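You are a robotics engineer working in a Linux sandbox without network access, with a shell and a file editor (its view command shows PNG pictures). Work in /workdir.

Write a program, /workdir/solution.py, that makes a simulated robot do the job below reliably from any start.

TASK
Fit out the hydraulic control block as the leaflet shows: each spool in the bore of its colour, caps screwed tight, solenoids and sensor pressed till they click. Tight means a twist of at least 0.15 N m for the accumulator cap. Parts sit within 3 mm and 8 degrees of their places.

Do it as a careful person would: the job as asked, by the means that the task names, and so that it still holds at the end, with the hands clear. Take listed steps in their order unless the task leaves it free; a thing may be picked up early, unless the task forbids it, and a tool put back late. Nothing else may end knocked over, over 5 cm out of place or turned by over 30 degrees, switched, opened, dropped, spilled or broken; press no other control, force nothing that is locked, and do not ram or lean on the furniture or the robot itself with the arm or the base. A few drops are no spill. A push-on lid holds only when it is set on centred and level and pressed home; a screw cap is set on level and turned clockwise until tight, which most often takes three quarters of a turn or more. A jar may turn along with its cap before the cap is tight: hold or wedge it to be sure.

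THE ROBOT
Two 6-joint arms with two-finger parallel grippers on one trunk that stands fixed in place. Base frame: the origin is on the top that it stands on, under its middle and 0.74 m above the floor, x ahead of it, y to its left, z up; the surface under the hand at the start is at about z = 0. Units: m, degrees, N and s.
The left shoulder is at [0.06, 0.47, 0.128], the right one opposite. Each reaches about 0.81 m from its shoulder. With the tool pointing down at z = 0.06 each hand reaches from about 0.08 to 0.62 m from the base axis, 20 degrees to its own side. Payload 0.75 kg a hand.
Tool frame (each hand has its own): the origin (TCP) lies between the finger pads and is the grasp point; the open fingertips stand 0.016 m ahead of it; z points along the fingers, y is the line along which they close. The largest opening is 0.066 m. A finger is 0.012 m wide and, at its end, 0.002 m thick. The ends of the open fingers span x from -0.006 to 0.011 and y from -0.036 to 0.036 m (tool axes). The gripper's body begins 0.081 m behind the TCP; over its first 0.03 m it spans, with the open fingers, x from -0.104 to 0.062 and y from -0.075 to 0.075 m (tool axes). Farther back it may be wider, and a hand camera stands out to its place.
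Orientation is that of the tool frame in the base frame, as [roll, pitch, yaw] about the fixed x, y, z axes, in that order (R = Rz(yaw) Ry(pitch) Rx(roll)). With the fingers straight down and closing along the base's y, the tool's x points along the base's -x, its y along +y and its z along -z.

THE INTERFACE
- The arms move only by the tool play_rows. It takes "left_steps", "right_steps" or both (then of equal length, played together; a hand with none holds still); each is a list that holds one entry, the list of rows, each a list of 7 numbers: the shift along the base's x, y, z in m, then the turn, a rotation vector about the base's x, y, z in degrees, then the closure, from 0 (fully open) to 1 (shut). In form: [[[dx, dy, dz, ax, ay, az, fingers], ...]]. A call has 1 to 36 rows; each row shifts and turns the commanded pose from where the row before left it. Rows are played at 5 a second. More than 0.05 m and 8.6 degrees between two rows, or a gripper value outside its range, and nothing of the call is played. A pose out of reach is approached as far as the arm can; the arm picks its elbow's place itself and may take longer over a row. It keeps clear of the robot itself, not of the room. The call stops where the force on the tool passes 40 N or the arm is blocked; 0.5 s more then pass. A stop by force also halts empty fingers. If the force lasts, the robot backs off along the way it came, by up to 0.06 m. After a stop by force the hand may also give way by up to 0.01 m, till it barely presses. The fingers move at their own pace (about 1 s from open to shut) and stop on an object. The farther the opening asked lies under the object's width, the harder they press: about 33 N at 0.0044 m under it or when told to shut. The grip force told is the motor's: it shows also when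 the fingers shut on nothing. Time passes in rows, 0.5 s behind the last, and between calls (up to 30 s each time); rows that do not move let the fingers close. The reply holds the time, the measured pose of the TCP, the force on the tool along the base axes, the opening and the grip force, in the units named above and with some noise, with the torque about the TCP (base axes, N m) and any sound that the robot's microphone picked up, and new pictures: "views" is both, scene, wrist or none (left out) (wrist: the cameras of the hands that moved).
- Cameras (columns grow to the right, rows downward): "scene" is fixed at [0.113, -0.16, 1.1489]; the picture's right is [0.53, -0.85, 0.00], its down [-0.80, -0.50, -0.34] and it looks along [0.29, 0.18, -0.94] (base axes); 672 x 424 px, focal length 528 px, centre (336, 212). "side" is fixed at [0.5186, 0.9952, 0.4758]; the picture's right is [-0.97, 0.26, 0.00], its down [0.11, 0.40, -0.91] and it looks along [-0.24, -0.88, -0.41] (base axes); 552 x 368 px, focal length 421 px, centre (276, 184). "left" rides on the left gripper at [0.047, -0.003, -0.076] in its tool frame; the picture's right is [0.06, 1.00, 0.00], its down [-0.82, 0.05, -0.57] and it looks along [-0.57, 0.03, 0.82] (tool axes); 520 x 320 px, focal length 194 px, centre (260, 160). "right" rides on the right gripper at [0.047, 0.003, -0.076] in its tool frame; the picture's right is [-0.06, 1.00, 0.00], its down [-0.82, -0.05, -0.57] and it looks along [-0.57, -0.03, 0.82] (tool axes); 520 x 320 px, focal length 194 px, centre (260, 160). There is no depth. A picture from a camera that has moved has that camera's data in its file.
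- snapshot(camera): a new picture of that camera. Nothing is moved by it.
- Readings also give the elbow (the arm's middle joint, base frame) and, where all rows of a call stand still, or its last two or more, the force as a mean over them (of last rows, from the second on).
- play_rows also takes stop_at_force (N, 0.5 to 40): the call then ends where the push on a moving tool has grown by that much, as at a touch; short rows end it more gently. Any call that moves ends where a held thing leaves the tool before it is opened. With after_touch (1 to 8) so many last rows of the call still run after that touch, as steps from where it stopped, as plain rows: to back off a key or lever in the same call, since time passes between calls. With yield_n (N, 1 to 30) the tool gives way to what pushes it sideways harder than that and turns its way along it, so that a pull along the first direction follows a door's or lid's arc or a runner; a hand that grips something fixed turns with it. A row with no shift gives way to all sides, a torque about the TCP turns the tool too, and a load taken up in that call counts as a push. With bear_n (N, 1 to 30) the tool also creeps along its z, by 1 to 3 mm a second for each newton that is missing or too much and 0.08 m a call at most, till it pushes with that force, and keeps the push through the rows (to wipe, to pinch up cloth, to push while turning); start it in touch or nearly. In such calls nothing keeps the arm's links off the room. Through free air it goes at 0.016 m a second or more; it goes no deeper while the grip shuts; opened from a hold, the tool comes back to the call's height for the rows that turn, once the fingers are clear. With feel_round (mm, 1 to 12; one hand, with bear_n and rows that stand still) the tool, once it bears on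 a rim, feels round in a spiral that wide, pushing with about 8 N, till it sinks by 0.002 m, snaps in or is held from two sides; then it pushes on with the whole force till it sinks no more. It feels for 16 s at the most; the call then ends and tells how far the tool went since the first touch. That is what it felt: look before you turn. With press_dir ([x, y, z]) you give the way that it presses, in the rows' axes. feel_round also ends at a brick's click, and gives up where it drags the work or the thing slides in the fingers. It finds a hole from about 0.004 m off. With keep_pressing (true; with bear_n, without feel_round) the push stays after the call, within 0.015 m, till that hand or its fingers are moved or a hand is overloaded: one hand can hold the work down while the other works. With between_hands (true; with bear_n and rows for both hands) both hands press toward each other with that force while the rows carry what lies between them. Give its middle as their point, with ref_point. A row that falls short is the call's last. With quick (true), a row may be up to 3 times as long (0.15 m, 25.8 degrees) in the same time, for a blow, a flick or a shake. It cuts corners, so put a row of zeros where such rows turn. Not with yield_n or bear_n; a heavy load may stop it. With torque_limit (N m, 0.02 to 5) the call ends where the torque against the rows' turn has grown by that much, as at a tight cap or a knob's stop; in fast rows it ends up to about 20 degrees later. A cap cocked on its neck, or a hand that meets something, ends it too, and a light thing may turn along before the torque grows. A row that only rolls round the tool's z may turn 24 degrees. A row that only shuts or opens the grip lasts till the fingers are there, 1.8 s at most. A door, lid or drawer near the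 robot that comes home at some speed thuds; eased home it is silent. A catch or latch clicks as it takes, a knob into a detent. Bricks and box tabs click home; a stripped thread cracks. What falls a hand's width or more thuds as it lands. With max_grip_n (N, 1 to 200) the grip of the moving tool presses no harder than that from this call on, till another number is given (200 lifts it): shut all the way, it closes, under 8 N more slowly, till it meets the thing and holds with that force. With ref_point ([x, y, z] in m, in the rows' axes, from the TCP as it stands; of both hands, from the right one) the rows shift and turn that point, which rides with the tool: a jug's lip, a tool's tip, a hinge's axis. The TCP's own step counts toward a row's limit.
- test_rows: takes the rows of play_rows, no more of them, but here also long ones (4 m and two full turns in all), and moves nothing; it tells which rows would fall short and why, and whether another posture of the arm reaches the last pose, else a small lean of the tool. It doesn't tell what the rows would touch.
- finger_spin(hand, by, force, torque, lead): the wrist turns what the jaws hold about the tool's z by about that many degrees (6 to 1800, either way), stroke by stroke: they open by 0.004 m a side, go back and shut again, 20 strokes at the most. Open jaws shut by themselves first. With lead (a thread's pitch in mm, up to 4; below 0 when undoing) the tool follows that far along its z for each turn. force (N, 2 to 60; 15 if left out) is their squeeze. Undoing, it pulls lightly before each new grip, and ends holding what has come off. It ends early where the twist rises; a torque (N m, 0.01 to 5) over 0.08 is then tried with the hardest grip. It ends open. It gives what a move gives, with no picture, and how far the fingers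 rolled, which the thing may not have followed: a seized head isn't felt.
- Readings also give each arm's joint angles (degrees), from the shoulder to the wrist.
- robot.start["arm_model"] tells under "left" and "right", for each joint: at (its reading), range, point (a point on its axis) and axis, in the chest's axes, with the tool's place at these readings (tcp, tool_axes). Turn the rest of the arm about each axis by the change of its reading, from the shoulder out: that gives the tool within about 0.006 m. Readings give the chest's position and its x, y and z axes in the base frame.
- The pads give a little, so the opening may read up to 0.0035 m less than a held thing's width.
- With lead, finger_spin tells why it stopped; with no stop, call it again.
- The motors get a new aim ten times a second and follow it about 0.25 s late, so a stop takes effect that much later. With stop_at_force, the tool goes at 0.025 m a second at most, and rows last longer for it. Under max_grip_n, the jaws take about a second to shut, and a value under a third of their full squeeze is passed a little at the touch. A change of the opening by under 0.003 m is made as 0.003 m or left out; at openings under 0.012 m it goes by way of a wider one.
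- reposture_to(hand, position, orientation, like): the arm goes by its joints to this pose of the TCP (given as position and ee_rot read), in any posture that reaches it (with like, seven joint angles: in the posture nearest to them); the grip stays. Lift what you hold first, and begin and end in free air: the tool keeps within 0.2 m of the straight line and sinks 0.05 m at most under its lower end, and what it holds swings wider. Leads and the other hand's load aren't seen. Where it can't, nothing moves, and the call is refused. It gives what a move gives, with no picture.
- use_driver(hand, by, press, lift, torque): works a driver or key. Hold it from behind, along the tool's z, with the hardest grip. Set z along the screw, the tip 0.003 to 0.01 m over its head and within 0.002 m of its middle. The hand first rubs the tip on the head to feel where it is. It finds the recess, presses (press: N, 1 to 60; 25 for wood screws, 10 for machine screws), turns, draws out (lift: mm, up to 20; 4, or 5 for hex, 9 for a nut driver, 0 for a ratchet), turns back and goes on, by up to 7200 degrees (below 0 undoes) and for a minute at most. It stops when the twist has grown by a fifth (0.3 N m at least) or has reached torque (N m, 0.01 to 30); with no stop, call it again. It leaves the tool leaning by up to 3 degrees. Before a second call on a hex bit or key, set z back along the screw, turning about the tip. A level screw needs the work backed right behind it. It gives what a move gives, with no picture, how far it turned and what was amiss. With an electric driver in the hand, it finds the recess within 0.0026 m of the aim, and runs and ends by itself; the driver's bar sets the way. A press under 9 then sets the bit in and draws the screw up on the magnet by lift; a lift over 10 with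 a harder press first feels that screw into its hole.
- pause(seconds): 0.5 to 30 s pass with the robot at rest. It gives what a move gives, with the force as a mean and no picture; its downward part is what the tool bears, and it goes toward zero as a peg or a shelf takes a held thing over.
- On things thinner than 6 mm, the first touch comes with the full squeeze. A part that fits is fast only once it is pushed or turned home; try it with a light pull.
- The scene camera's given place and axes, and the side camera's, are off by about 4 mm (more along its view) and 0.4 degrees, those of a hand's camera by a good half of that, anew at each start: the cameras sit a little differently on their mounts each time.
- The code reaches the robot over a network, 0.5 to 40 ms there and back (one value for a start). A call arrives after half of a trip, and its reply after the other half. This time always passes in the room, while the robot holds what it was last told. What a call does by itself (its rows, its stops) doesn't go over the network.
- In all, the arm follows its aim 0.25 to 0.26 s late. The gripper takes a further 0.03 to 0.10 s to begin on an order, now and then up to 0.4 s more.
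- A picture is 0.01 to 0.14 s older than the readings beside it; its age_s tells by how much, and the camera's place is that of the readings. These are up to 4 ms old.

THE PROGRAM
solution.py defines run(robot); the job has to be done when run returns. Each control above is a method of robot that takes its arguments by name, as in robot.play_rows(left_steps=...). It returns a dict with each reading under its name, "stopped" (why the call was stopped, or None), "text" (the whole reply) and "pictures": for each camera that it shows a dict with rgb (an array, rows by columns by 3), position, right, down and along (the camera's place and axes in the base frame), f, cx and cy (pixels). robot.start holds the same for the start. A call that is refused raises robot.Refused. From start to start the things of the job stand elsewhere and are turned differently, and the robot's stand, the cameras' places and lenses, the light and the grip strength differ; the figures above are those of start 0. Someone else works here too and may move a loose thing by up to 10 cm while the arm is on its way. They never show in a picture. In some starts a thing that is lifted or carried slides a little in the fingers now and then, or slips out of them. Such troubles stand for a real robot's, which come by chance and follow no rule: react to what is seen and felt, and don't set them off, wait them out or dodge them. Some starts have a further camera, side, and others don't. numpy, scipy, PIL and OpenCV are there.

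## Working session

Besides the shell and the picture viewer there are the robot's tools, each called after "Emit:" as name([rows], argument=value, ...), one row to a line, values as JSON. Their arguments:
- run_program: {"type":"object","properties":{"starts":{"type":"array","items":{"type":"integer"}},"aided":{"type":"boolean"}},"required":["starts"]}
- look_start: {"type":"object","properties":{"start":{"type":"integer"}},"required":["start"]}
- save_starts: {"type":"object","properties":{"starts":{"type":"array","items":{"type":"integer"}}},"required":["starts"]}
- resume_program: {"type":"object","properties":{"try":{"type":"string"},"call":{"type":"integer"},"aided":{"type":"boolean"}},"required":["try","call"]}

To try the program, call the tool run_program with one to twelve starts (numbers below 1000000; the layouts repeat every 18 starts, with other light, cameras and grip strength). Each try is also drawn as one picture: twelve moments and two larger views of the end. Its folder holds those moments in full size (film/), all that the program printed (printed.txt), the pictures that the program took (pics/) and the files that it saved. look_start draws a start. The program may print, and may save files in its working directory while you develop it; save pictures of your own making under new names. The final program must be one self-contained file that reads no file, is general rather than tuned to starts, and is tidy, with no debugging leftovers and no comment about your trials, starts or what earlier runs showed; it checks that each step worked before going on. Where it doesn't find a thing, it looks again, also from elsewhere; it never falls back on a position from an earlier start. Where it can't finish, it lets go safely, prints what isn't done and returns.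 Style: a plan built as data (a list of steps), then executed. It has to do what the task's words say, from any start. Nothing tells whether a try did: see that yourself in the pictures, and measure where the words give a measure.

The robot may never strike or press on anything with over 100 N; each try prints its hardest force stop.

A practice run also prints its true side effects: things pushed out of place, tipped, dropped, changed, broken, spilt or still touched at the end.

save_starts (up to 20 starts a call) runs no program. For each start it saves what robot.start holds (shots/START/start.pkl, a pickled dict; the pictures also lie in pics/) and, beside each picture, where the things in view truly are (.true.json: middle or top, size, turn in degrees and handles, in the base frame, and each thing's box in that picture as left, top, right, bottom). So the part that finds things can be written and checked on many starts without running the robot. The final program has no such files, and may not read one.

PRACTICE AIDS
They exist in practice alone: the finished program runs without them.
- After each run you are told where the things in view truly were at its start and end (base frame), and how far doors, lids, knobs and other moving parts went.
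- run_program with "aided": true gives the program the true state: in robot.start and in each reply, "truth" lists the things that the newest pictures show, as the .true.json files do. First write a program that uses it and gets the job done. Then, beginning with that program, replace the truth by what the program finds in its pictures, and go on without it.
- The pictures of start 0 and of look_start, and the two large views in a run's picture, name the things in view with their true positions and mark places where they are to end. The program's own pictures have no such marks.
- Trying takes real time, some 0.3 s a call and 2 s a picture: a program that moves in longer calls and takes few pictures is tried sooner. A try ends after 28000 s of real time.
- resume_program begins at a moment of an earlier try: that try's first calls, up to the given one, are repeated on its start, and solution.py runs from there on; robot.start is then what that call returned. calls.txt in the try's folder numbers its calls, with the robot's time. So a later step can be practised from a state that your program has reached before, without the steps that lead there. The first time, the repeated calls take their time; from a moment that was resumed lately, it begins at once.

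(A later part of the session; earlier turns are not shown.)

View /workdir/v/a.png

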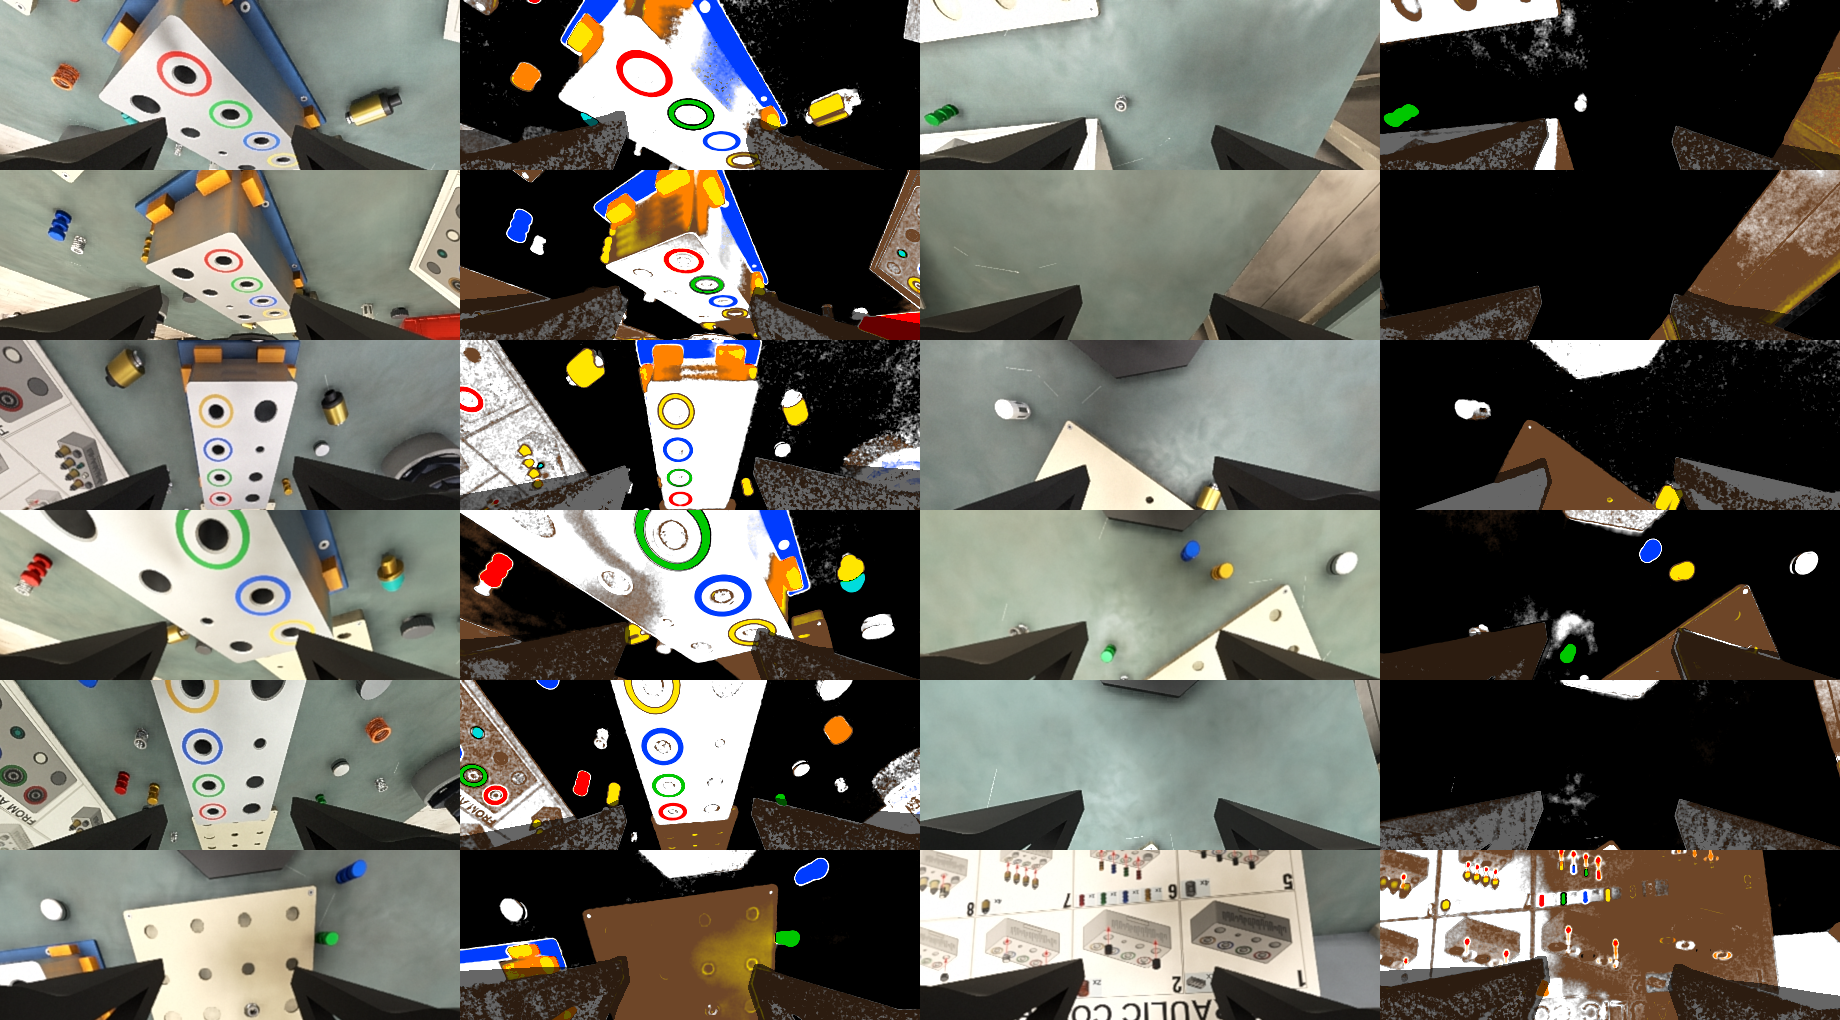

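```bash
cd /workdir && ls && wc -l src/*.py *.py
```

```text
base0.py
build.py
cal0.py
cams003.pkl
dev_base.py
e10.py
e11.py
e6.py
e8.py
e9.py
exp_base.py
fit1.py
fit2.py
fit3.py
hull.npy
kin.py
lib.py
mont.py
pics
rect.py
runs
sfm.py
shots
solution.py
src
start0
t_block.py
t_cal.py
t_col.py
t_fr.py
t_lag.py
t_lag2.py
t_map.py
t_set.py
util.py
v
   143 src/a_geom.py
   117 src/b_block.py
   113 src/c_calib.py
    88 src/c_space.py
   182 src/d_arm.py
    73 src/e_parts.py
    45 src/f_colour.py
    51 base0.py
     5 build.py
     2 cal0.py
    34 dev_base.py
    19 e10.py
    21 e11.py
    30 e6.py
    14 e8.py
    82 e9.py
    22 exp_base.py
    37 fit1.py
    21 fit2.py
    13 fit3.py
    32 kin.py
    34 lib.py
     9 mont.py
    13 rect.py
    71 sfm.py
   702 solution.py
     8 t_block.py
    23 t_cal.py
    38 t_col.py
    14 t_fr.py
    24 t_lag.py
     9 t_lag2.py
    12 t_map.py
    21 t_set.py
    16 util.py
  2138 total
```

```bash
cd /workdir && cat src/a_geom.py src/b_block.py
```

```text
"""Fits out the hydraulic control block in the order of its leaflet."""
import time
from dataclasses import dataclass, field

import cv2
import numpy as np
from scipy import ndimage
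from scipy.optimize import least_squares, minimize
from scipy.spatial.transform import Rotation

MM = 1e-3
DEG = np.pi / 180
UP = np.array([0.0, 0.0, 1.0])
HANDS = ("left", "right")


# ---------------------------------------------------------------- geometry

def rot_y(angle):
    c, s = np.cos(angle), np.sin(angle)
    return np.array([[c, 0, s], [0, 1, 0], [-s, 0, c]])


def rot_z(angle):
    c, s = np.cos(angle), np.sin(angle)
    return np.array([[c, -s, 0], [s, c, 0], [0, 0, 1]])


def from_rotvec(vector):
    return cv2.Rodrigues(np.asarray(vector, float))[0]


def to_rotvec(matrix):
    return Rotation.from_matrix(matrix).as_rotvec()


def unit(vector):
    return np.asarray(vector, float) / np.linalg.norm(vector)


def wrap(angle):
    return (angle + np.pi) % (2 * np.pi) - np.pi


def heading(angle):
    return np.array([np.cos(angle), np.sin(angle), 0.0])


def tool_axes(azimuth, tilt=0.0):
    """Fingers down, the hand camera facing `azimuth`, the fingertips swung that way by `tilt`."""
    return rot_z(azimuth) @ rot_y(-tilt) @ np.diag([-1.0, 1.0, -1.0])


class Kinematics:
    """A six-joint arm with a spherical wrist, measured from the robot's own arm model."""

    def __init__(self, model, chest):
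        used = [0, 1, 3, 4, 5, 6]
        points, axes = np.array(model["point"])[used], np.array(model["axis"])[used]
        self.limits = np.radians(np.array(model["range"])[used])
        self.shoulder = points[1] + np.round(chest, 3)
        side = np.sign(axes[0, 2])
        self.signs = np.array([side, 1, 1, side, 1, side])
        self.upper = np.linalg.norm(points[2] - points[1])
        self.fore = np.linalg.norm(points[4] - points[2])
        self.tool = np.linalg.norm(np.array(model["tcp"]) - points[4])
        self.crank = np.arccos((points[2] - points[1])[2] / self.upper)
        lean = np.sign((points[2] - points[1]) @ heading(np.radians(model["at"][0]) * side))
        self.crank = lean * self.crank - np.radians(model["at"][1])

    def chain(self, q):
        """Elbow, wrist and TCP positions and the tool's axes."""
        q = q * self.signs
        waist = rot_z(q[0])
        elbow = self.shoulder + (waist @ rot_y(q[1] + self.crank))[:, 2] * self.upper
        forearm = waist @ rot_y(q[1] + q[2])
        wrist = elbow + forearm[:, 2] * self.fore
        axes = forearm @ rot_z(q[3]) @ rot_y(q[4]) @ rot_z(q[5])
        return elbow, wrist, wrist + axes[:, 2] * self.tool, axes

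    def forward(self, q):
        return self.chain(q)[2:]

    def inverse(self, position, axes):
        """The elbow-up joint angles for a pose, or None if it is too far."""
        w = position - self.tool * axes[:, 2] - self.shoulder
        radius, a, b = np.hypot(w[0], w[1]), self.upper, self.fore
        cosine = (w @ w - a * a - b * b) / (2 * a * b)
        if abs(cosine) > 1:
            return None
        bend = np.arccos(cosine)
        q0 = np.arctan2(w[1], w[0])
        q1 = np.arctan2(radius, w[2]) - np.arctan2(b * np.sin(bend), a + b * cosine) - self.crank
        q2 = bend + self.crank
        m = (rot_z(q0) @ rot_y(q1 + q2)).T @ axes
        wrist = np.arctan2(m[1, 2], m[0, 2]), np.arccos(np.clip(m[2, 2], -1, 1)), np.arctan2(m[2, 1], -m[2, 0])
        return np.array([q0, q1, q2, *wrist]) * self.signs


@dataclass
class View:
    """A picture with its camera's place; the columns of `axes` are right, down and along."""
    rgb: np.ndarray
    position: np.ndarray
    axes: np.ndarray
    f: float
    centre: np.ndarray
    hand: str = None
    joints: np.ndarray = None
    gap: float = None
    free: np.ndarray = None

    @classmethod
    def of(cls, picture):
        axes = Rotation.from_matrix(np.array([picture[k] for k in ("right", "down", "along")]).T).as_matrix()
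        return cls(np.asarray(picture["rgb"]), np.array(picture["position"], float), axes, picture["f"],
                   np.array([picture["cx"], picture["cy"]]) - 0.5)

    def project(self, points):
        local = (np.asarray(points) - self.position) @ self.axes
        depth = local[..., 2:]
        return np.where(depth > 0.01, self.f * local[..., :2] / np.maximum(depth, 0.01) + self.centre, -1e4)

    def rays(self, pixels):
        flat = (np.asarray(pixels, float) - self.centre) / self.f
        return np.concatenate([flat, np.ones_like(flat[..., :1])], -1) @ self.axes.T

    def on_plane(self, pixels, height):
        rays = self.rays(pixels)
        return self.position + rays * ((height - self.position[2]) / np.minimum(rays[..., 2:], -1e-6))

    def sees(self, pixels):
        """Which pixels lie in the picture and are not hidden by the fingers."""
        free = np.ones(self.rgb.shape[:2], np.uint8) if self.free is None else self.free.astype(np.uint8)
        return sample(free, pixels, cv2.INTER_NEAREST, cv2.BORDER_CONSTANT) > 0


def sample(image, pixels, how=cv2.INTER_LINEAR, border=cv2.BORDER_REPLICATE):
    """The image's values at an array of (column, row) positions."""
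    grid = np.asarray(pixels, np.float32)
    flat = grid.reshape(-1, grid.shape[-2], 2) if grid.ndim > 2 else grid.reshape(1, -1, 2)
    return cv2.remap(image, flat, None, how, borderMode=border).reshape(grid.shape[:-1] + image.shape[2:])


# ---------------------------------------------------------------- the block

BLOCK_TOP = 76 * MM
BLOCK_HALF = np.array([55, 105]) * MM
RING_RADIUS = 17 * MM
COLOURS = ("red", "green", "blue", "gold")
BORES = {name: np.array([x * MM, y * MM, BLOCK_TOP]) for name, x, y in (
    ("red", 27.5, 75), ("green", 27.5, 25), ("blue", 27.5, -25), ("gold", 27.5, -75),
    ("left accumulator", -27.5, 75), ("strainer", -27.5, 25), ("sensor", -27.5, -25),
    ("right accumulator", -27.5, -75))}


def on_block(block, local):
    """Base coordinates of points given in the frame of a block that stands at (x, y, yaw)."""
    return np.asarray(local) @ rot_z(block[2]).T + [block[0], block[1], 0]


def ring_tints(rgb):
    """How strongly each pixel shows the red, green, blue and gold of the rings."""
    r, g, b = np.moveaxis(rgb.astype(np.float32), -1, 0)
    tints = [r - np.maximum(g, b) - 0.7 * np.abs(g - b), g - np.maximum(r, b), b - np.maximum(r, g),
             np.minimum(r, g) - b - 0.7 * np.abs(r - g)]
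    return [np.clip((t - 12) / 25, 0, 1) for t in tints]


def ring_scores(view, xs, ys):
    """For each colour, how well a ring centred on each grid point fits the picture."""
    step = xs[1] - xs[0]
    grid = np.stack([*np.meshgrid(xs, ys, indexing="ij"), np.full((len(xs), len(ys)), BLOCK_TOP)], -1)
    pixels = view.project(grid)
    seen = view.sees(pixels)
    span = np.arange(-26 * MM, 26.1 * MM, step)
    radius = np.hypot(*np.meshgrid(span, span))
    band = (np.abs(radius - RING_RADIUS) < 2.6 * MM).astype(np.float32)
    rest = ((radius < 12 * MM) | ((radius > 22 * MM) & (radius < 26 * MM))).astype(np.float32)
    kernel = band / band.sum() - 1.5 * rest / rest.sum()
    return [cv2.filter2D(sample(t, pixels) * seen, -1, kernel) for t in ring_tints(view.rgb)]


def find_block(view):
    """The block's (x, y, yaw) from its row of coloured rings, or None if they don't show."""
    step = 2 * MM
    xs, ys = np.arange(0.1, 0.7, step), np.arange(-0.4, 0.4, step)
    scores = [np.clip(cv2.dilate(s, np.ones((3, 3))), 0, 0.4) for s in ring_scores(view, xs, ys)]
    best = (0, None)
    for yaw in np.arange(-180, 180, 2) * DEG:
        shifts = [on_block((0, 0, yaw), BORES[c])[:2] / step for c in COLOURS]
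        stack = np.array([cv2.warpAffine(s, np.float32([[1, 0, -dy], [0, 1, -dx]]), s.shape[::-1])
                          for s, (dx, dy) in zip(scores, shifts)])
        total = np.sqrt(stack).sum(0)
        i, j = np.unravel_index(total.argmax(), total.shape)
        if total[i, j] > best[0] and (stack[:, i, j] > 0.08).sum() >= 3:
            best = (total[i, j], np.array([xs[i], ys[j], yaw]))
    return best[1]


def ring_centres(view, block):
    """(block point, pixel) for the middle of each ring that shows near where it is expected."""
    step = 1.5 * MM
    xs, ys = (np.arange(-0.15, 0.15, step) + c for c in block[:2])
    found = []
    for colour, score in zip(COLOURS, ring_scores(view, xs, ys)):
        x, y, _ = on_block(block, BORES[colour])
        score = score * (np.hypot(*np.meshgrid(xs - x, ys - y, indexing="ij")) < 0.05)
        i, j = np.unravel_index(score.argmax(), score.shape)
        if score[i, j] > 0.22:
            found.append((BORES[colour], view.project([xs[i], ys[j], BLOCK_TOP])))
    return found


def block_edges(view, block, reach):
    """Points of the rings and of the top's outline with the pixels where they show.

    Each is looked for across its line, up to `reach` from where it is expected.
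    Returns block points, pixels, the lines' normals in the picture and weights."""
    angles = np.arange(0, 360, 9) * DEG
    radial = np.stack([np.cos(angles), np.sin(angles), 0 * angles], -1)
    points = [BORES[c] + RING_RADIUS * radial for c in COLOURS]
    normals = [radial] * 4
    for axis in (0, 1):
        along = np.arange(-BLOCK_HALF[1 - axis] + 0.01, BLOCK_HALF[1 - axis] - 0.009, 0.005)
        for sign in (-1, 1):
            side = np.full((len(along), 3), BLOCK_TOP)
            side[:, axis], side[:, 1 - axis] = sign * BLOCK_HALF[axis], along
            points.append(side)
            normals.append(np.tile(sign * np.eye(3)[axis], (len(along), 1)))
    points, normals = np.vstack(points), np.vstack(normals)
    step, half = 0.2 * MM, 16
    offsets = np.arange(-round(reach / step) - half, round(reach / step) + half + 1) * step
    pixels = view.project(on_block(block, points[:, None] + offsets[:, None] * normals[:, None]))
    seen = view.sees(pixels).all(1)
    rgb = sample(view.rgb.astype(np.float32), pixels)
    tints = ring_tints(rgb)
    span = np.arange(-half, half + 1) * step
    ridge = np.exp(-0.5 * (span / (1.5 * MM)) ** 2) * (1 - (span / (1.5 * MM)) ** 2)
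    ridge -= ridge.mean()
    edge = -span * np.exp(-0.5 * (span / (0.7 * MM)) ** 2)
    kept = []
    for i in np.flatnonzero(seen):
        ring = i // len(angles)
        kernel = -ridge if ring < 4 else edge
        response = np.correlate(rgb[i].min(1), kernel / np.abs(kernel).sum() * 2)
        k = response.argmax()
        if not 0 < k < len(response) - 1 or response[k] < 20:
            continue
        if ring < 4 and tints[ring][i, k + half] < 0.3:
            continue
        a, b, c = response[k - 1:k + 2]
        offset = offsets[k + half] + step * 0.5 * (a - c) / (a - 2 * b + c)
        spot = points[i] + offset * normals[i]
        here, beside = view.project(on_block(block, [spot, spot + MM * np.cross(UP, normals[i])]))
        tangent = unit(beside - here)
        kept.append([*points[i], *here, tangent[1], -tangent[0], 1.0 if ring < 4 else 0.4])
    kept = np.array(kept).reshape(-1, 8)
    return kept[:, :3], kept[:, 3:5], kept[:, 5:7], kept[:, 7]
```

```bash
cd /workdir && cat src/c_calib.py src/c_space.py
```

```text
# ---------------------------------------------------------------- calibration

class Calibration:
    """Where an arm and its camera truly are: joint offsets, the camera's mount and the shoulder's height."""
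    SPREAD = np.array([2.5 * DEG] * 6 + [2.5 * MM] * 3 + [0.25 * DEG] * 3 + [0.5 * MM])

    def __init__(self, kinematics, tool_pose, view):
        position, axes = tool_pose
        self.kinematics = kinematics
        self.mount = axes.T @ (view.position - position), axes.T @ view.axes
        self.errors = np.zeros(13)

    def tool(self, joints):
        position, axes = self.kinematics.forward(joints + self.errors[:6])
        return position + UP * self.errors[12], axes

    def joints(self, position, axes):
        """The joint readings that put the tool at a true pose, or None."""
        q = self.kinematics.inverse(position - UP * self.errors[12], axes)
        return None if q is None else q - self.errors[:6]

    def camera(self, position, axes):
        return (position + axes @ (self.mount[0] + self.errors[6:9]),
                axes @ self.mount[1] @ from_rotvec(self.errors[9:12]))

    def locate(self, view):
        view.position, view.axes = self.camera(*self.tool(view.joints))
        return view

    def prepare(self, view, margin=2.5):
        """Gives a hand camera's view its true place and masks the fingers, with a margin in pixels."""
        view.free = finger_mask(view, *self.camera(np.zeros(3), np.eye(3)), margin)
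        return self.locate(view)


@dataclass
class Fix:
    """A camera's pose in the block's frame as one picture shows it; `root` weighs a miss of that pose."""
    view: View
    position: np.ndarray
    axes: np.ndarray
    root: np.ndarray
    points: int


def resect(view, block, points, pixels, normals, weights, noise):
    """Fits the camera's pose to block points that show at the given pixels, across the given normals."""
    back = rot_z(-block[2])
    position, axes = back @ (view.position - [block[0], block[1], 0]), back @ view.axes
    loose = np.diag([1 / 0.05 ** 2] * 3 + [1 / 0.2 ** 2] * 3)
    for width in (30, 10, 4, 2, 2, 2):
        arms = points - position
        local = arms @ axes
        flat = local[:, :2] / local[:, 2:]
        miss = ((view.f * flat + view.centre - pixels) * normals).sum(1)
        slope = np.c_[normals, -(normals * flat).sum(1)] * view.f / local[:, 2:] @ axes.T
        jacobian = np.c_[-slope, np.cross(slope, arms)]
        trust = (weights / noise) ** 2 / (1 + (miss / noise / width) ** 2)
        information = jacobian.T * trust @ jacobian + loose
        step = -np.linalg.solve(information, jacobian.T @ (trust * miss))
        position, axes = position + step[:3], from_rotvec(step[3:]) @ axes
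    reading = np.diag([(0.2 * MM) ** 2] * 3 + [(0.05 * DEG) ** 2] * 3)
    root = np.linalg.cholesky(np.linalg.inv(np.linalg.inv(information) + reading)).T
    return Fix(view, position, axes, root, int((np.abs(miss) < 2 * noise).sum()))


def rough_fix(view, block):
    found = ring_centres(view, block)
    if len(found) < 3:
        return None
    points, pixels = (np.repeat(column, 2, axis=0) for column in zip(*found))
    return resect(view, block, points, pixels, np.tile(np.eye(2), (len(found), 1)), 1.0, 1.5)


def fine_fix(view, block, reach=2.5 * MM):
    edges = block_edges(view, block, reach)
    return resect(view, block, *edges, 0.3) if len(edges[0]) >= 30 else None


def adjust(calibrations, block, fixes):
    """Fits both arms' errors and the block's pose to the fixes. Returns that pose and each fix's miss."""
    prior = np.r_[np.zeros(26), block]
    spread = np.r_[Calibration.SPREAD, Calibration.SPREAD, 0.02, 0.02, 5 * DEG]

    def misses(x):
        x = prior + x * spread
        for i, hand in enumerate(HANDS):
            calibrations[hand].errors = x[13 * i:13 * i + 13]
        back, rows = rot_z(-x[28]), []
        for fix in fixes:
            view = calibrations[fix.view.hand].locate(fix.view)
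            turn = cv2.Rodrigues(back @ view.axes @ fix.axes.T)[0].ravel()
            rows.append(fix.root @ np.r_[back @ (view.position - [x[26], x[27], 0]) - fix.position, turn])
        return np.array(rows)

    x = (np.r_[calibrations["left"].errors, calibrations["right"].errors, block] - prior) / spread
    for width in (1000, 10, 4):
        trust = 1 / np.sqrt(1 + (misses(x) ** 2).sum(1, keepdims=True) / width ** 2)
        x = least_squares(lambda y: np.r_[(misses(y) * trust).ravel(), y], x, max_nfev=4).x
    return prior[26:] + x[26:] * spread[26:], np.linalg.norm(misses(x), axis=1)


def calibrate(calibrations, block, views):
    """Calibrates the arms on pictures of the block. Returns its pose, the fixes and their misses."""
    for measure, margin in ((rough_fix, 6), (rough_fix, 6), (lambda v, b: fine_fix(v, b, 4 * MM), 10), (fine_fix, 5)):
        fixes = [measure(calibrations[view.hand].prepare(view, margin), block) for view in views]
        fixes = [fix for fix in fixes if fix is not None]
        if not fixes:
            return block, [], np.zeros(0)
        block, misses = adjust(calibrations, block, fixes)
    return block, fixes, misses


# ---------------------------------------------------------------- room and hand

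@dataclass
class Solid:
    """A box whose edges along its z are rounded; rounded all the way it is a cylinder."""
    centre: np.ndarray
    axes: np.ndarray
    half: np.ndarray
    rounding: float = 0.0

    @classmethod
    def standing(cls, x, y, yaw, half, height, rounding=0.0):
        return cls(np.array([x, y, height / 2]), rot_z(yaw), np.array([*half, height / 2]), rounding)

    def distance(self, points):
        local = np.abs((points - self.centre) @ self.axes) - self.half
        x, y, z = local[..., 0] + self.rounding, local[..., 1] + self.rounding, local[..., 2]
        side = np.hypot(np.maximum(x, 0), np.maximum(y, 0)) + np.minimum(np.maximum(x, y), 0) - self.rounding
        return np.hypot(np.maximum(side, 0), np.maximum(z, 0)) + np.minimum(np.maximum(side, z), 0)

    def lattice(self, step):
        """Points all over the box."""
        spans = [np.linspace(-h, h, int(np.ceil(2 * h / step)) + 1) for h in self.half]
        local = np.stack(np.meshgrid(*spans), -1).reshape(-1, 3)
        return local[(np.abs(local) > self.half - 1e-9).any(1)] @ self.axes.T + self.centre


def tool_box(low, high):
    low, high = np.array(low) * MM, np.array(high) * MM
    return Solid((low + high) / 2, np.eye(3), (high - low) / 2).lattice(13 * MM)


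# A finger's sections in the tool frame: z, its two ends in x, its inner and outer face beyond half the opening.
FINGER = np.array([[16, -3, 9, 0, 2.5], [8, -6, 10, 1, 4.5], [0, -9, 12, 2, 7], [-10, -14, 14, 3, 11],
                   [-20, -19, 18, 4, 15], [-32, -24, 22, 6, 20], [-45, -29, 27, 7, 25], [-60, -26, 26, 7, 25]]) * MM
HAND_BODY = np.vstack([tool_box((-25, -75, -100), (25, 75, -72)), tool_box((-40, -25, -130), (30, 25, -100)),
                       tool_box((40, -12, -90), (63, 12, -66)), tool_box((-112, -23, -130), (-55, 23, -91))])
PAD = np.array([3, 0, 16]) * MM


def finger_points(gap, side):
    return np.array([[x, side * (gap / 2 + y), z] for z, back, front, inner, outer in FINGER
                     for x in np.linspace(back, front, 2 + int((front - back) / 0.011)) for y in (inner, outer)])


def hand_shape(gap):
    """Points of the hand in the tool frame, and how much room each needs around it."""
    fingers = np.vstack([finger_points(gap, side) for side in (-1, 1)])
    needs = np.r_[(16 * MM - fingers[:, 2]) * 0.05, np.full(len(HAND_BODY), 6 * MM)]
    return np.vstack([fingers, HAND_BODY]), needs


def room_for(points, needs, solids, enough=0.04):
    """The least room left between the points and the solids or the bench, up to `enough`."""
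    middle = (points.min(0) + points.max(0)) / 2
    reach = np.linalg.norm(points - middle, axis=1).max() + needs.max()
    least = min(enough, (points[:, 2] - needs).min())
    for solid in solids:
        if solid.distance(middle) < reach + least:
            least = min(least, (solid.distance(points) - needs).min())
    return least


def finger_mask(view, offset, axes, margin):
    """The pixels that the fingers leave free for a camera at this place in the tool frame."""
    own = View(view.rgb, offset, axes, view.f, view.centre)
    mask = np.zeros(view.rgb.shape[:2], np.uint8)
    for side in (-1, 1):
        points = finger_points(view.gap, side)
        for z0, z1 in zip(FINGER[:-1, 0], FINGER[1:, 0]):
            piece = own.project(points[(points[:, 2] <= z0) & (points[:, 2] >= z1)])
            cv2.fillConvexPoly(mask, cv2.convexHull(piece.round().astype(np.int32)), 1)
        foot = own.project(points[points[:, 2] <= -45 * MM])
        foot = np.vstack([foot, foot + [0, 400], foot + [side * 400, 200]])
        cv2.fillConvexPoly(mask, cv2.convexHull(foot.round().astype(np.int32)), 1)
    return cv2.distanceTransform(1 - mask, cv2.DIST_L2, 3) > margin


def covered(view, solids):
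    """The pixels in which one of the solids stands."""
    mask = np.zeros(view.rgb.shape[:2], np.uint8)
    for solid in solids:
        pixels = view.project(solid.lattice(max(solid.half.max() / 4, 0.01)))
        pixels = pixels[pixels[:, 0] > -9999]
        if len(pixels) > 2:
            cv2.fillConvexPoly(mask, cv2.convexHull(pixels.round().astype(np.int32)), 1)
    return mask > 0
```

```bash
cd /workdir && cat src/d_arm.py src/e_parts.py src/f_colour.py
```

```text
# ---------------------------------------------------------------- the arms

OPENING = 66 * MM
ROW_SHIFT, ROW_TURN, MOST_ROWS = 0.045, 8 * DEG, 36


class Trouble(Exception):
    """Something didn't go as it should."""


def closure_for(gap):
    return float(np.clip(1 - gap / OPENING, 0, 1))


class Link:
    """The robot and its newest reply."""

    def __init__(self, robot):
        self.robot, self.reply = robot, robot.start

    def call(self, control, **arguments):
        try:
            reply = getattr(self.robot, control)(**arguments)
        except self.robot.Refused as refusal:
            raise Trouble(f"{control} was refused: {refusal}") from None
        if "left_position" in reply:
            self.reply = reply
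        return reply


class Arm:
    """One arm, moved by its true poses. Joint angles are always those that the motors read."""
    def __init__(self, link, hand):
        self.link, self.hand = link, hand
        start = link.reply
        self.kinematics = Kinematics(start["arm_model"][hand], start["chest position"])
        self.calibration = Calibration(self.kinematics, self.reading, View.of(start["pictures"][hand]))
        self.command, self.closure, self.trim = self.reading, 0.0, np.zeros(6)

    def read(self, name):
        return self.link.reply[f"{self.hand}_{name}"]

    @property
    def reading(self):
        return np.array(self.read("position")), Rotation.from_euler("xyz", self.read("ee_rot"), True).as_matrix()

    @property
    def joints(self):
        return self.kinematics.inverse(*self.reading)

    @property
    def pose(self):
        return self.calibration.tool(self.joints)

    @property
    def gap(self):
        return self.read("finger_gap")

    def solve(self, position, axes):
        """Joint angles for a true pose that the arm takes with ease, or None."""
        q = self.calibration.joints(position, axes)
        if q is None:
            return None
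        wrist = self.kinematics.chain(q)[1] - self.kinematics.shoulder
        low, high = np.array([[-60, -60, 26, -110, 12, -165], [72, 85, 150, 110, 120, 165]]) * DEG
        return q if (q > low).all() and (q < high).all() and np.hypot(*wrist[:2]) > 0.17 else None

    def line(self, start, end, step):
        """Joint angles along the straight line between two true poses, or None."""
        turn = to_rotvec(end[1] @ start[1].T)
        count = int(max(np.linalg.norm(end[0] - start[0]) / step, np.linalg.norm(turn) / (150 * DEG * step))) + 1
        path = [self.calibration.joints(start[0] + (end[0] - start[0]) * t, from_rotvec(turn * t) @ start[1])
                for t in np.arange(1, count + 1) / count]
        return None if any(q is None for q in path) else path

    def rows(self, path):
        """Rows that take the command through the given joint angles."""
        rows = []
        for q in path:
            position, axes = self.kinematics.forward(q)
            shift, turn = position - self.command[0], to_rotvec(axes @ self.command[1].T)
            count = int(max(np.linalg.norm(shift) / ROW_SHIFT, np.linalg.norm(turn) / ROW_TURN)) + 1
            rows += [[*(shift / count).tolist(), *(turn / count / DEG).tolist(), self.closure]] * count
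            self.command = position, axes
        return rows

    def play(self, rows, **options):
        """Plays rows and tells whether they ran to their end."""
        for first in range(0, len(rows), MOST_ROWS):
            reply = self.link.call("play_rows", **{f"{self.hand}_steps": [rows[first:first + MOST_ROWS]]}, **options)
            if reply["stopped"] or any("out of reach" in key for key in reply):
                self.command = self.reading
                return False
        return True

    def still(self, count=1):
        return [[0.0] * 6 + [self.closure]] * count

    def lag(self, q, way):
        """How far the joints stay beyond their command after moving up (way 1) or down (-1), or at rest (0)."""
        _, wrist, position, _ = self.kinematics.chain(q)
        inner, outer = (np.hypot(*(p - self.kinematics.shoulder)[:2]) for p in (wrist, position))
        sag = [0, 2.6 * inner + 0.85 * outer - 0.3, 0.42,
               -0.5 * np.sin(q[3]) * np.sin(q[4]) * np.sin(q[1] + q[2]), 0.65 * (outer - inner), 0]
        friction = [0.17, 0.25 + 1.7 * inner, 0.47, 0.15, 0.3, 0.15]
        return (np.array(sag) - way * np.array(friction)) * DEG

    def leading(self, path):
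        """Commands that run ahead of a path by the joints' lag, and one that then holds its end."""
        commands, last, way = [], self.joints, np.zeros(6)
        for q in path:
            moves = np.abs(q - last) > 0.06 * DEG
            way, last = np.where(moves, np.sign(q - last), way), np.where(moves, q, last)
            commands.append(q + self.trim - self.lag(q, way))
        return commands + [commands[-1], path[-1] + self.trim - self.lag(path[-1], 0)]

    def follow(self, path, **options):
        if not self.play(self.rows(self.leading(path)), **options):
            raise Trouble(f"the {self.hand} arm was stopped: {self.link.reply['stopped']}")

    def reposture(self, q):
        """Goes to joint angles by an absolute order, so that the command is known again."""
        position, axes = self.kinematics.forward(q)
        self.link.call("reposture_to", hand=self.hand, position=position.tolist(),
                       orientation=Rotation.from_matrix(axes).as_euler("xyz", True).tolist())
        self.command = position, axes

    def tips(self, q):
        position, axes = self.calibration.tool(q)
        return position + axes @ PAD

    def room(self, q, shape, solids, enough=0.04):
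        """The room left around the hand, shaped as given, and the forearm."""
        elbow, wrist, position, axes = self.kinematics.chain(q + self.calibration.errors[:6])
        links = np.vstack([np.linspace(elbow, wrist, 8), np.linspace(wrist, position - 0.145 * axes[:, 2], 3)])
        return min(room_for(shape[0] @ axes.T + position, shape[1], solids, enough),
                   room_for(links, np.full(len(links), 40 * MM), solids, enough))

    def raised(self, q, height):
        """A way up from a posture until the TCP is that high, drawn in where the reach demands it."""
        position, axes = self.calibration.tool(q)
        if position[2] >= height:
            return [q]
        inward = unit((self.kinematics.shoulder - position) * [1, 1, 0])
        for pull in np.arange(0, 0.16, 0.03):
            top = position + UP * (height - position[2]) + pull * inward
            if self.solve(top, axes) is not None:
                return [q] + (self.line((position, axes), (top, axes), 0.025) or [])
        return [q]

    def route(self, goal, shape, solids, margin):
        """The lowest free way from here to the goal, or None."""
        start = self.joints
        margin = min([margin] + [0.7 * self.room(q, shape, solids) for q in (start, goal)])
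        for height in (0, 0.08, 0.11, 0.14, 0.17, 0.2, 0.24, 0.28, 0.33):
            up, down = self.raised(start, height), self.raised(goal, height)[::-1]
            count = int(np.max(np.abs(down[0] - up[-1]) / [4, 4, 5, 7, 7, 7]) / DEG) + 1
            way = up[:-1] + list(np.linspace(up[-1], down[0], count + 1)) + down[1:]
            checks = way[1:-1] + [(a + b) / 2 for a, b in zip(way, way[1:])]
            if all(self.room(q, shape, solids, margin) >= margin for q in checks):
                return way[1:]
        return None

    def grip(self, gap, **options):
        self.closure = closure_for(gap)
        self.play(self.still(2), **options)

    def look(self):
        reply = self.link.call("snapshot", camera=self.hand)
        view = View.of(reply["pictures"][self.hand])
        offset, mount = self.calibration.mount
        axes = view.axes @ mount.T
        view.hand, view.gap = self.hand, self.gap
        view.joints = self.kinematics.inverse(view.position - axes @ offset, axes)
        return self.calibration.prepare(view)

    def aim(self, point, azimuth, tilt, distance, row=70):
        """The tool pose that shows a point at the given row of the picture's middle column."""
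        axes = tool_axes(azimuth, tilt)
        offset, camera = self.calibration.camera(np.zeros(3), axes)
        return point - distance * camera @ unit([0, (row - 160) / 194, 1]) - offset, axes

# ---------------------------------------------------------------- the parts

@dataclass(frozen=True)
class Kind:
    """A turned part. Its sections, from the end that goes into the bore, are (length, radius, colour) in mm."""
    name: str
    sections: tuple

    @property
    def steps(self):
        """Where the sections begin and end, from the middle."""
        ends = np.cumsum([0] + [s[0] for s in self.sections]) * MM
        return ends - ends[-1] / 2

    @property
    def radii(self):
        return np.array([s[1] for s in self.sections]) * MM

    @property
    def length(self):
        return 2 * self.steps[-1]

    @property
    def radius(self):
        return self.radii.max()


KINDS = {kind.name: kind for kind in (
    Kind("accumulator spring", ((22, 10, "orange"),)),
    Kind("accumulator piston", ((16, 11.5, "steel"),)),
    Kind("accumulator cap", ((6, 11.5, "steel"), (14, 15, "grey"))),
    Kind("valve spring", ((20, 7, "wire"),)),
    *(Kind(f"{colour} spool", ((34, 7.5, colour),)) for colour in COLOURS),
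    Kind("solenoid", ((9.5, 7.5, "steel"), (29, 14, "gold"), (5, 13.5, "black"), (9.5, 6, "black"))),
    Kind("strainer", ((23, 9.5, "mesh"), (13, 9.5, "white"))),
    Kind("sensor", ((14, 4.75, "gold"), (5, 9.5, "gold"), (15, 8.5, "teal"), (7, 6, "teal"))))}


def frame_about(axis):
    """Some axes whose z is the given one."""
    x = unit(np.cross(axis, UP if abs(axis[2]) < 0.9 else [1.0, 0, 0]))
    return np.stack([x, np.cross(axis, x), axis], 1)


@dataclass
class Part:
    """A part at a place. Its axis points from the end that goes into the bore to its head."""
    kind: Kind
    centre: np.ndarray
    axis: np.ndarray

    def cast(self, origin, rays):
        """How many ray lengths away each ray meets the part (inf if it doesn't), and on which section."""
        start = origin - self.centre
        z0, dz = start @ self.axis, rays @ self.axis + 1e-12
        a, b = (rays * rays).sum(-1) - dz * dz + 1e-12, rays @ start - z0 * dz
        steps, radii = self.kind.steps[:, None], self.kind.radii[:, None]
        square = b * b - a * (start @ start - z0 * z0 - radii ** 2)
        root, planes = np.sqrt(np.maximum(square, 0)), (steps - z0) / dz
        enter = np.maximum((-b - root) / a, np.minimum(planes[:-1], planes[1:]))
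        leave = np.minimum((-b + root) / a, np.maximum(planes[:-1], planes[1:]))
        enter = np.where((square > 0) & (enter < leave), enter, np.inf)
        return enter.min(0), enter.argmin(0)

    def face(self, eye, step, rim=0.0):
        """Evenly spread points of what an eye sees of the part, with their sections."""
        size = np.hypot(self.kind.length / 2, self.kind.radius)
        span = np.arange(-int(size / step), int(size / step) + 1) * step
        rays = self.centre - eye + np.stack(np.meshgrid(span, span, 0), -1).reshape(-1, 3) @ frame_about(unit(self.centre - eye)).T
        far, section = self.cast(eye, rays)
        hit = np.isfinite(far)
        return eye + rays[hit] * far[hit, None], section[hit]

# ---------------------------------------------------------------- colours

BENCH_RGB = np.array([112.0, 124.0, 119.0])
HUES = {"red": (-14, 25), "orange": (-50, -14), "gold": (-100, -50), "green": (-158, -115), "teal": (-200, -158),
        "blue": (80, 140)}


def ramp(x, low, high):
    return np.clip((x - low) / (high - low), 0, 1)


def shades(rgb):
    """Red and blue against green in thousandths, and the log of the brightness against the bench's."""
    total = rgb.sum(-1) + 30
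    return (1000 * (rgb[..., 0] - rgb[..., 1]) / total, 1000 * (rgb[..., 2] - rgb[..., 1]) / total,
            np.log(total / (BENCH_RGB.sum() + 30)))


def bench_colour(view):
    """The bench's colour in this picture, or None if little of it shows."""
    rows, columns = view.rgb.shape[:2]
    pixels = np.stack(np.meshgrid(np.arange(0, columns, 4), np.arange(0, rows, 4)), -1).reshape(-1, 2)
    x, y, _ = view.on_plane(pixels, 0).T
    rgb = sample(view.rgb, pixels)[view.sees(pixels) & (np.abs(x - 0.3) < 0.35) & (np.abs(y) < 0.62)].astype(float)
    red, blue, light = shades(rgb)
    rgb = rgb[(red < -12) & (red > -80) & (np.abs(blue + 15) < 40) & (light > -0.8)]
    return np.median(rgb, 0) if len(rgb) >= 100 else None


def colour_maps(view, cast):
    """For each colour that a part can have, how much each pixel shows it. `cast` is the bench's usual colour."""
    own = bench_colour(view)
    level = 1.0 if own is None else own.sum() / cast.sum()
    rgb = cv2.GaussianBlur(view.rgb.astype(np.float32), (0, 0), 0.6)
    clipped = ramp(rgb.max(-1), 235, 252)[..., None]
    red, blue, light = shades((rgb * (1 + (BENCH_RGB * level / (cast * level) / np.mean(BENCH_RGB / cast) - 1) * (1 - clipped))
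                               * np.mean(BENCH_RGB / cast) / level).astype(np.float32))
    vivid, hue = ramp(np.hypot(red + 12, blue + 12), 50, 90), np.degrees(np.arctan2(blue, red))
    maps = {name: vivid * ((hue - low) % 360 < high - low) for name, (low, high) in HUES.items()}
    tray = ramp(red, -18, -6) * ramp(-blue, 10, 18)
    plain = np.maximum(ramp(0.385 * (red + 31) + 0.923 * (blue + 13), 8, 18),
                       np.maximum(ramp(light, 0.3, 0.5), ramp(-light, 0.7, 1.0)) * (1 - tray)) * (1 - vivid)
    maps.update(plain=plain, tray=tray * (1 - vivid) * (1 - plain), any=plain + vivid, light=light)
    return maps
```

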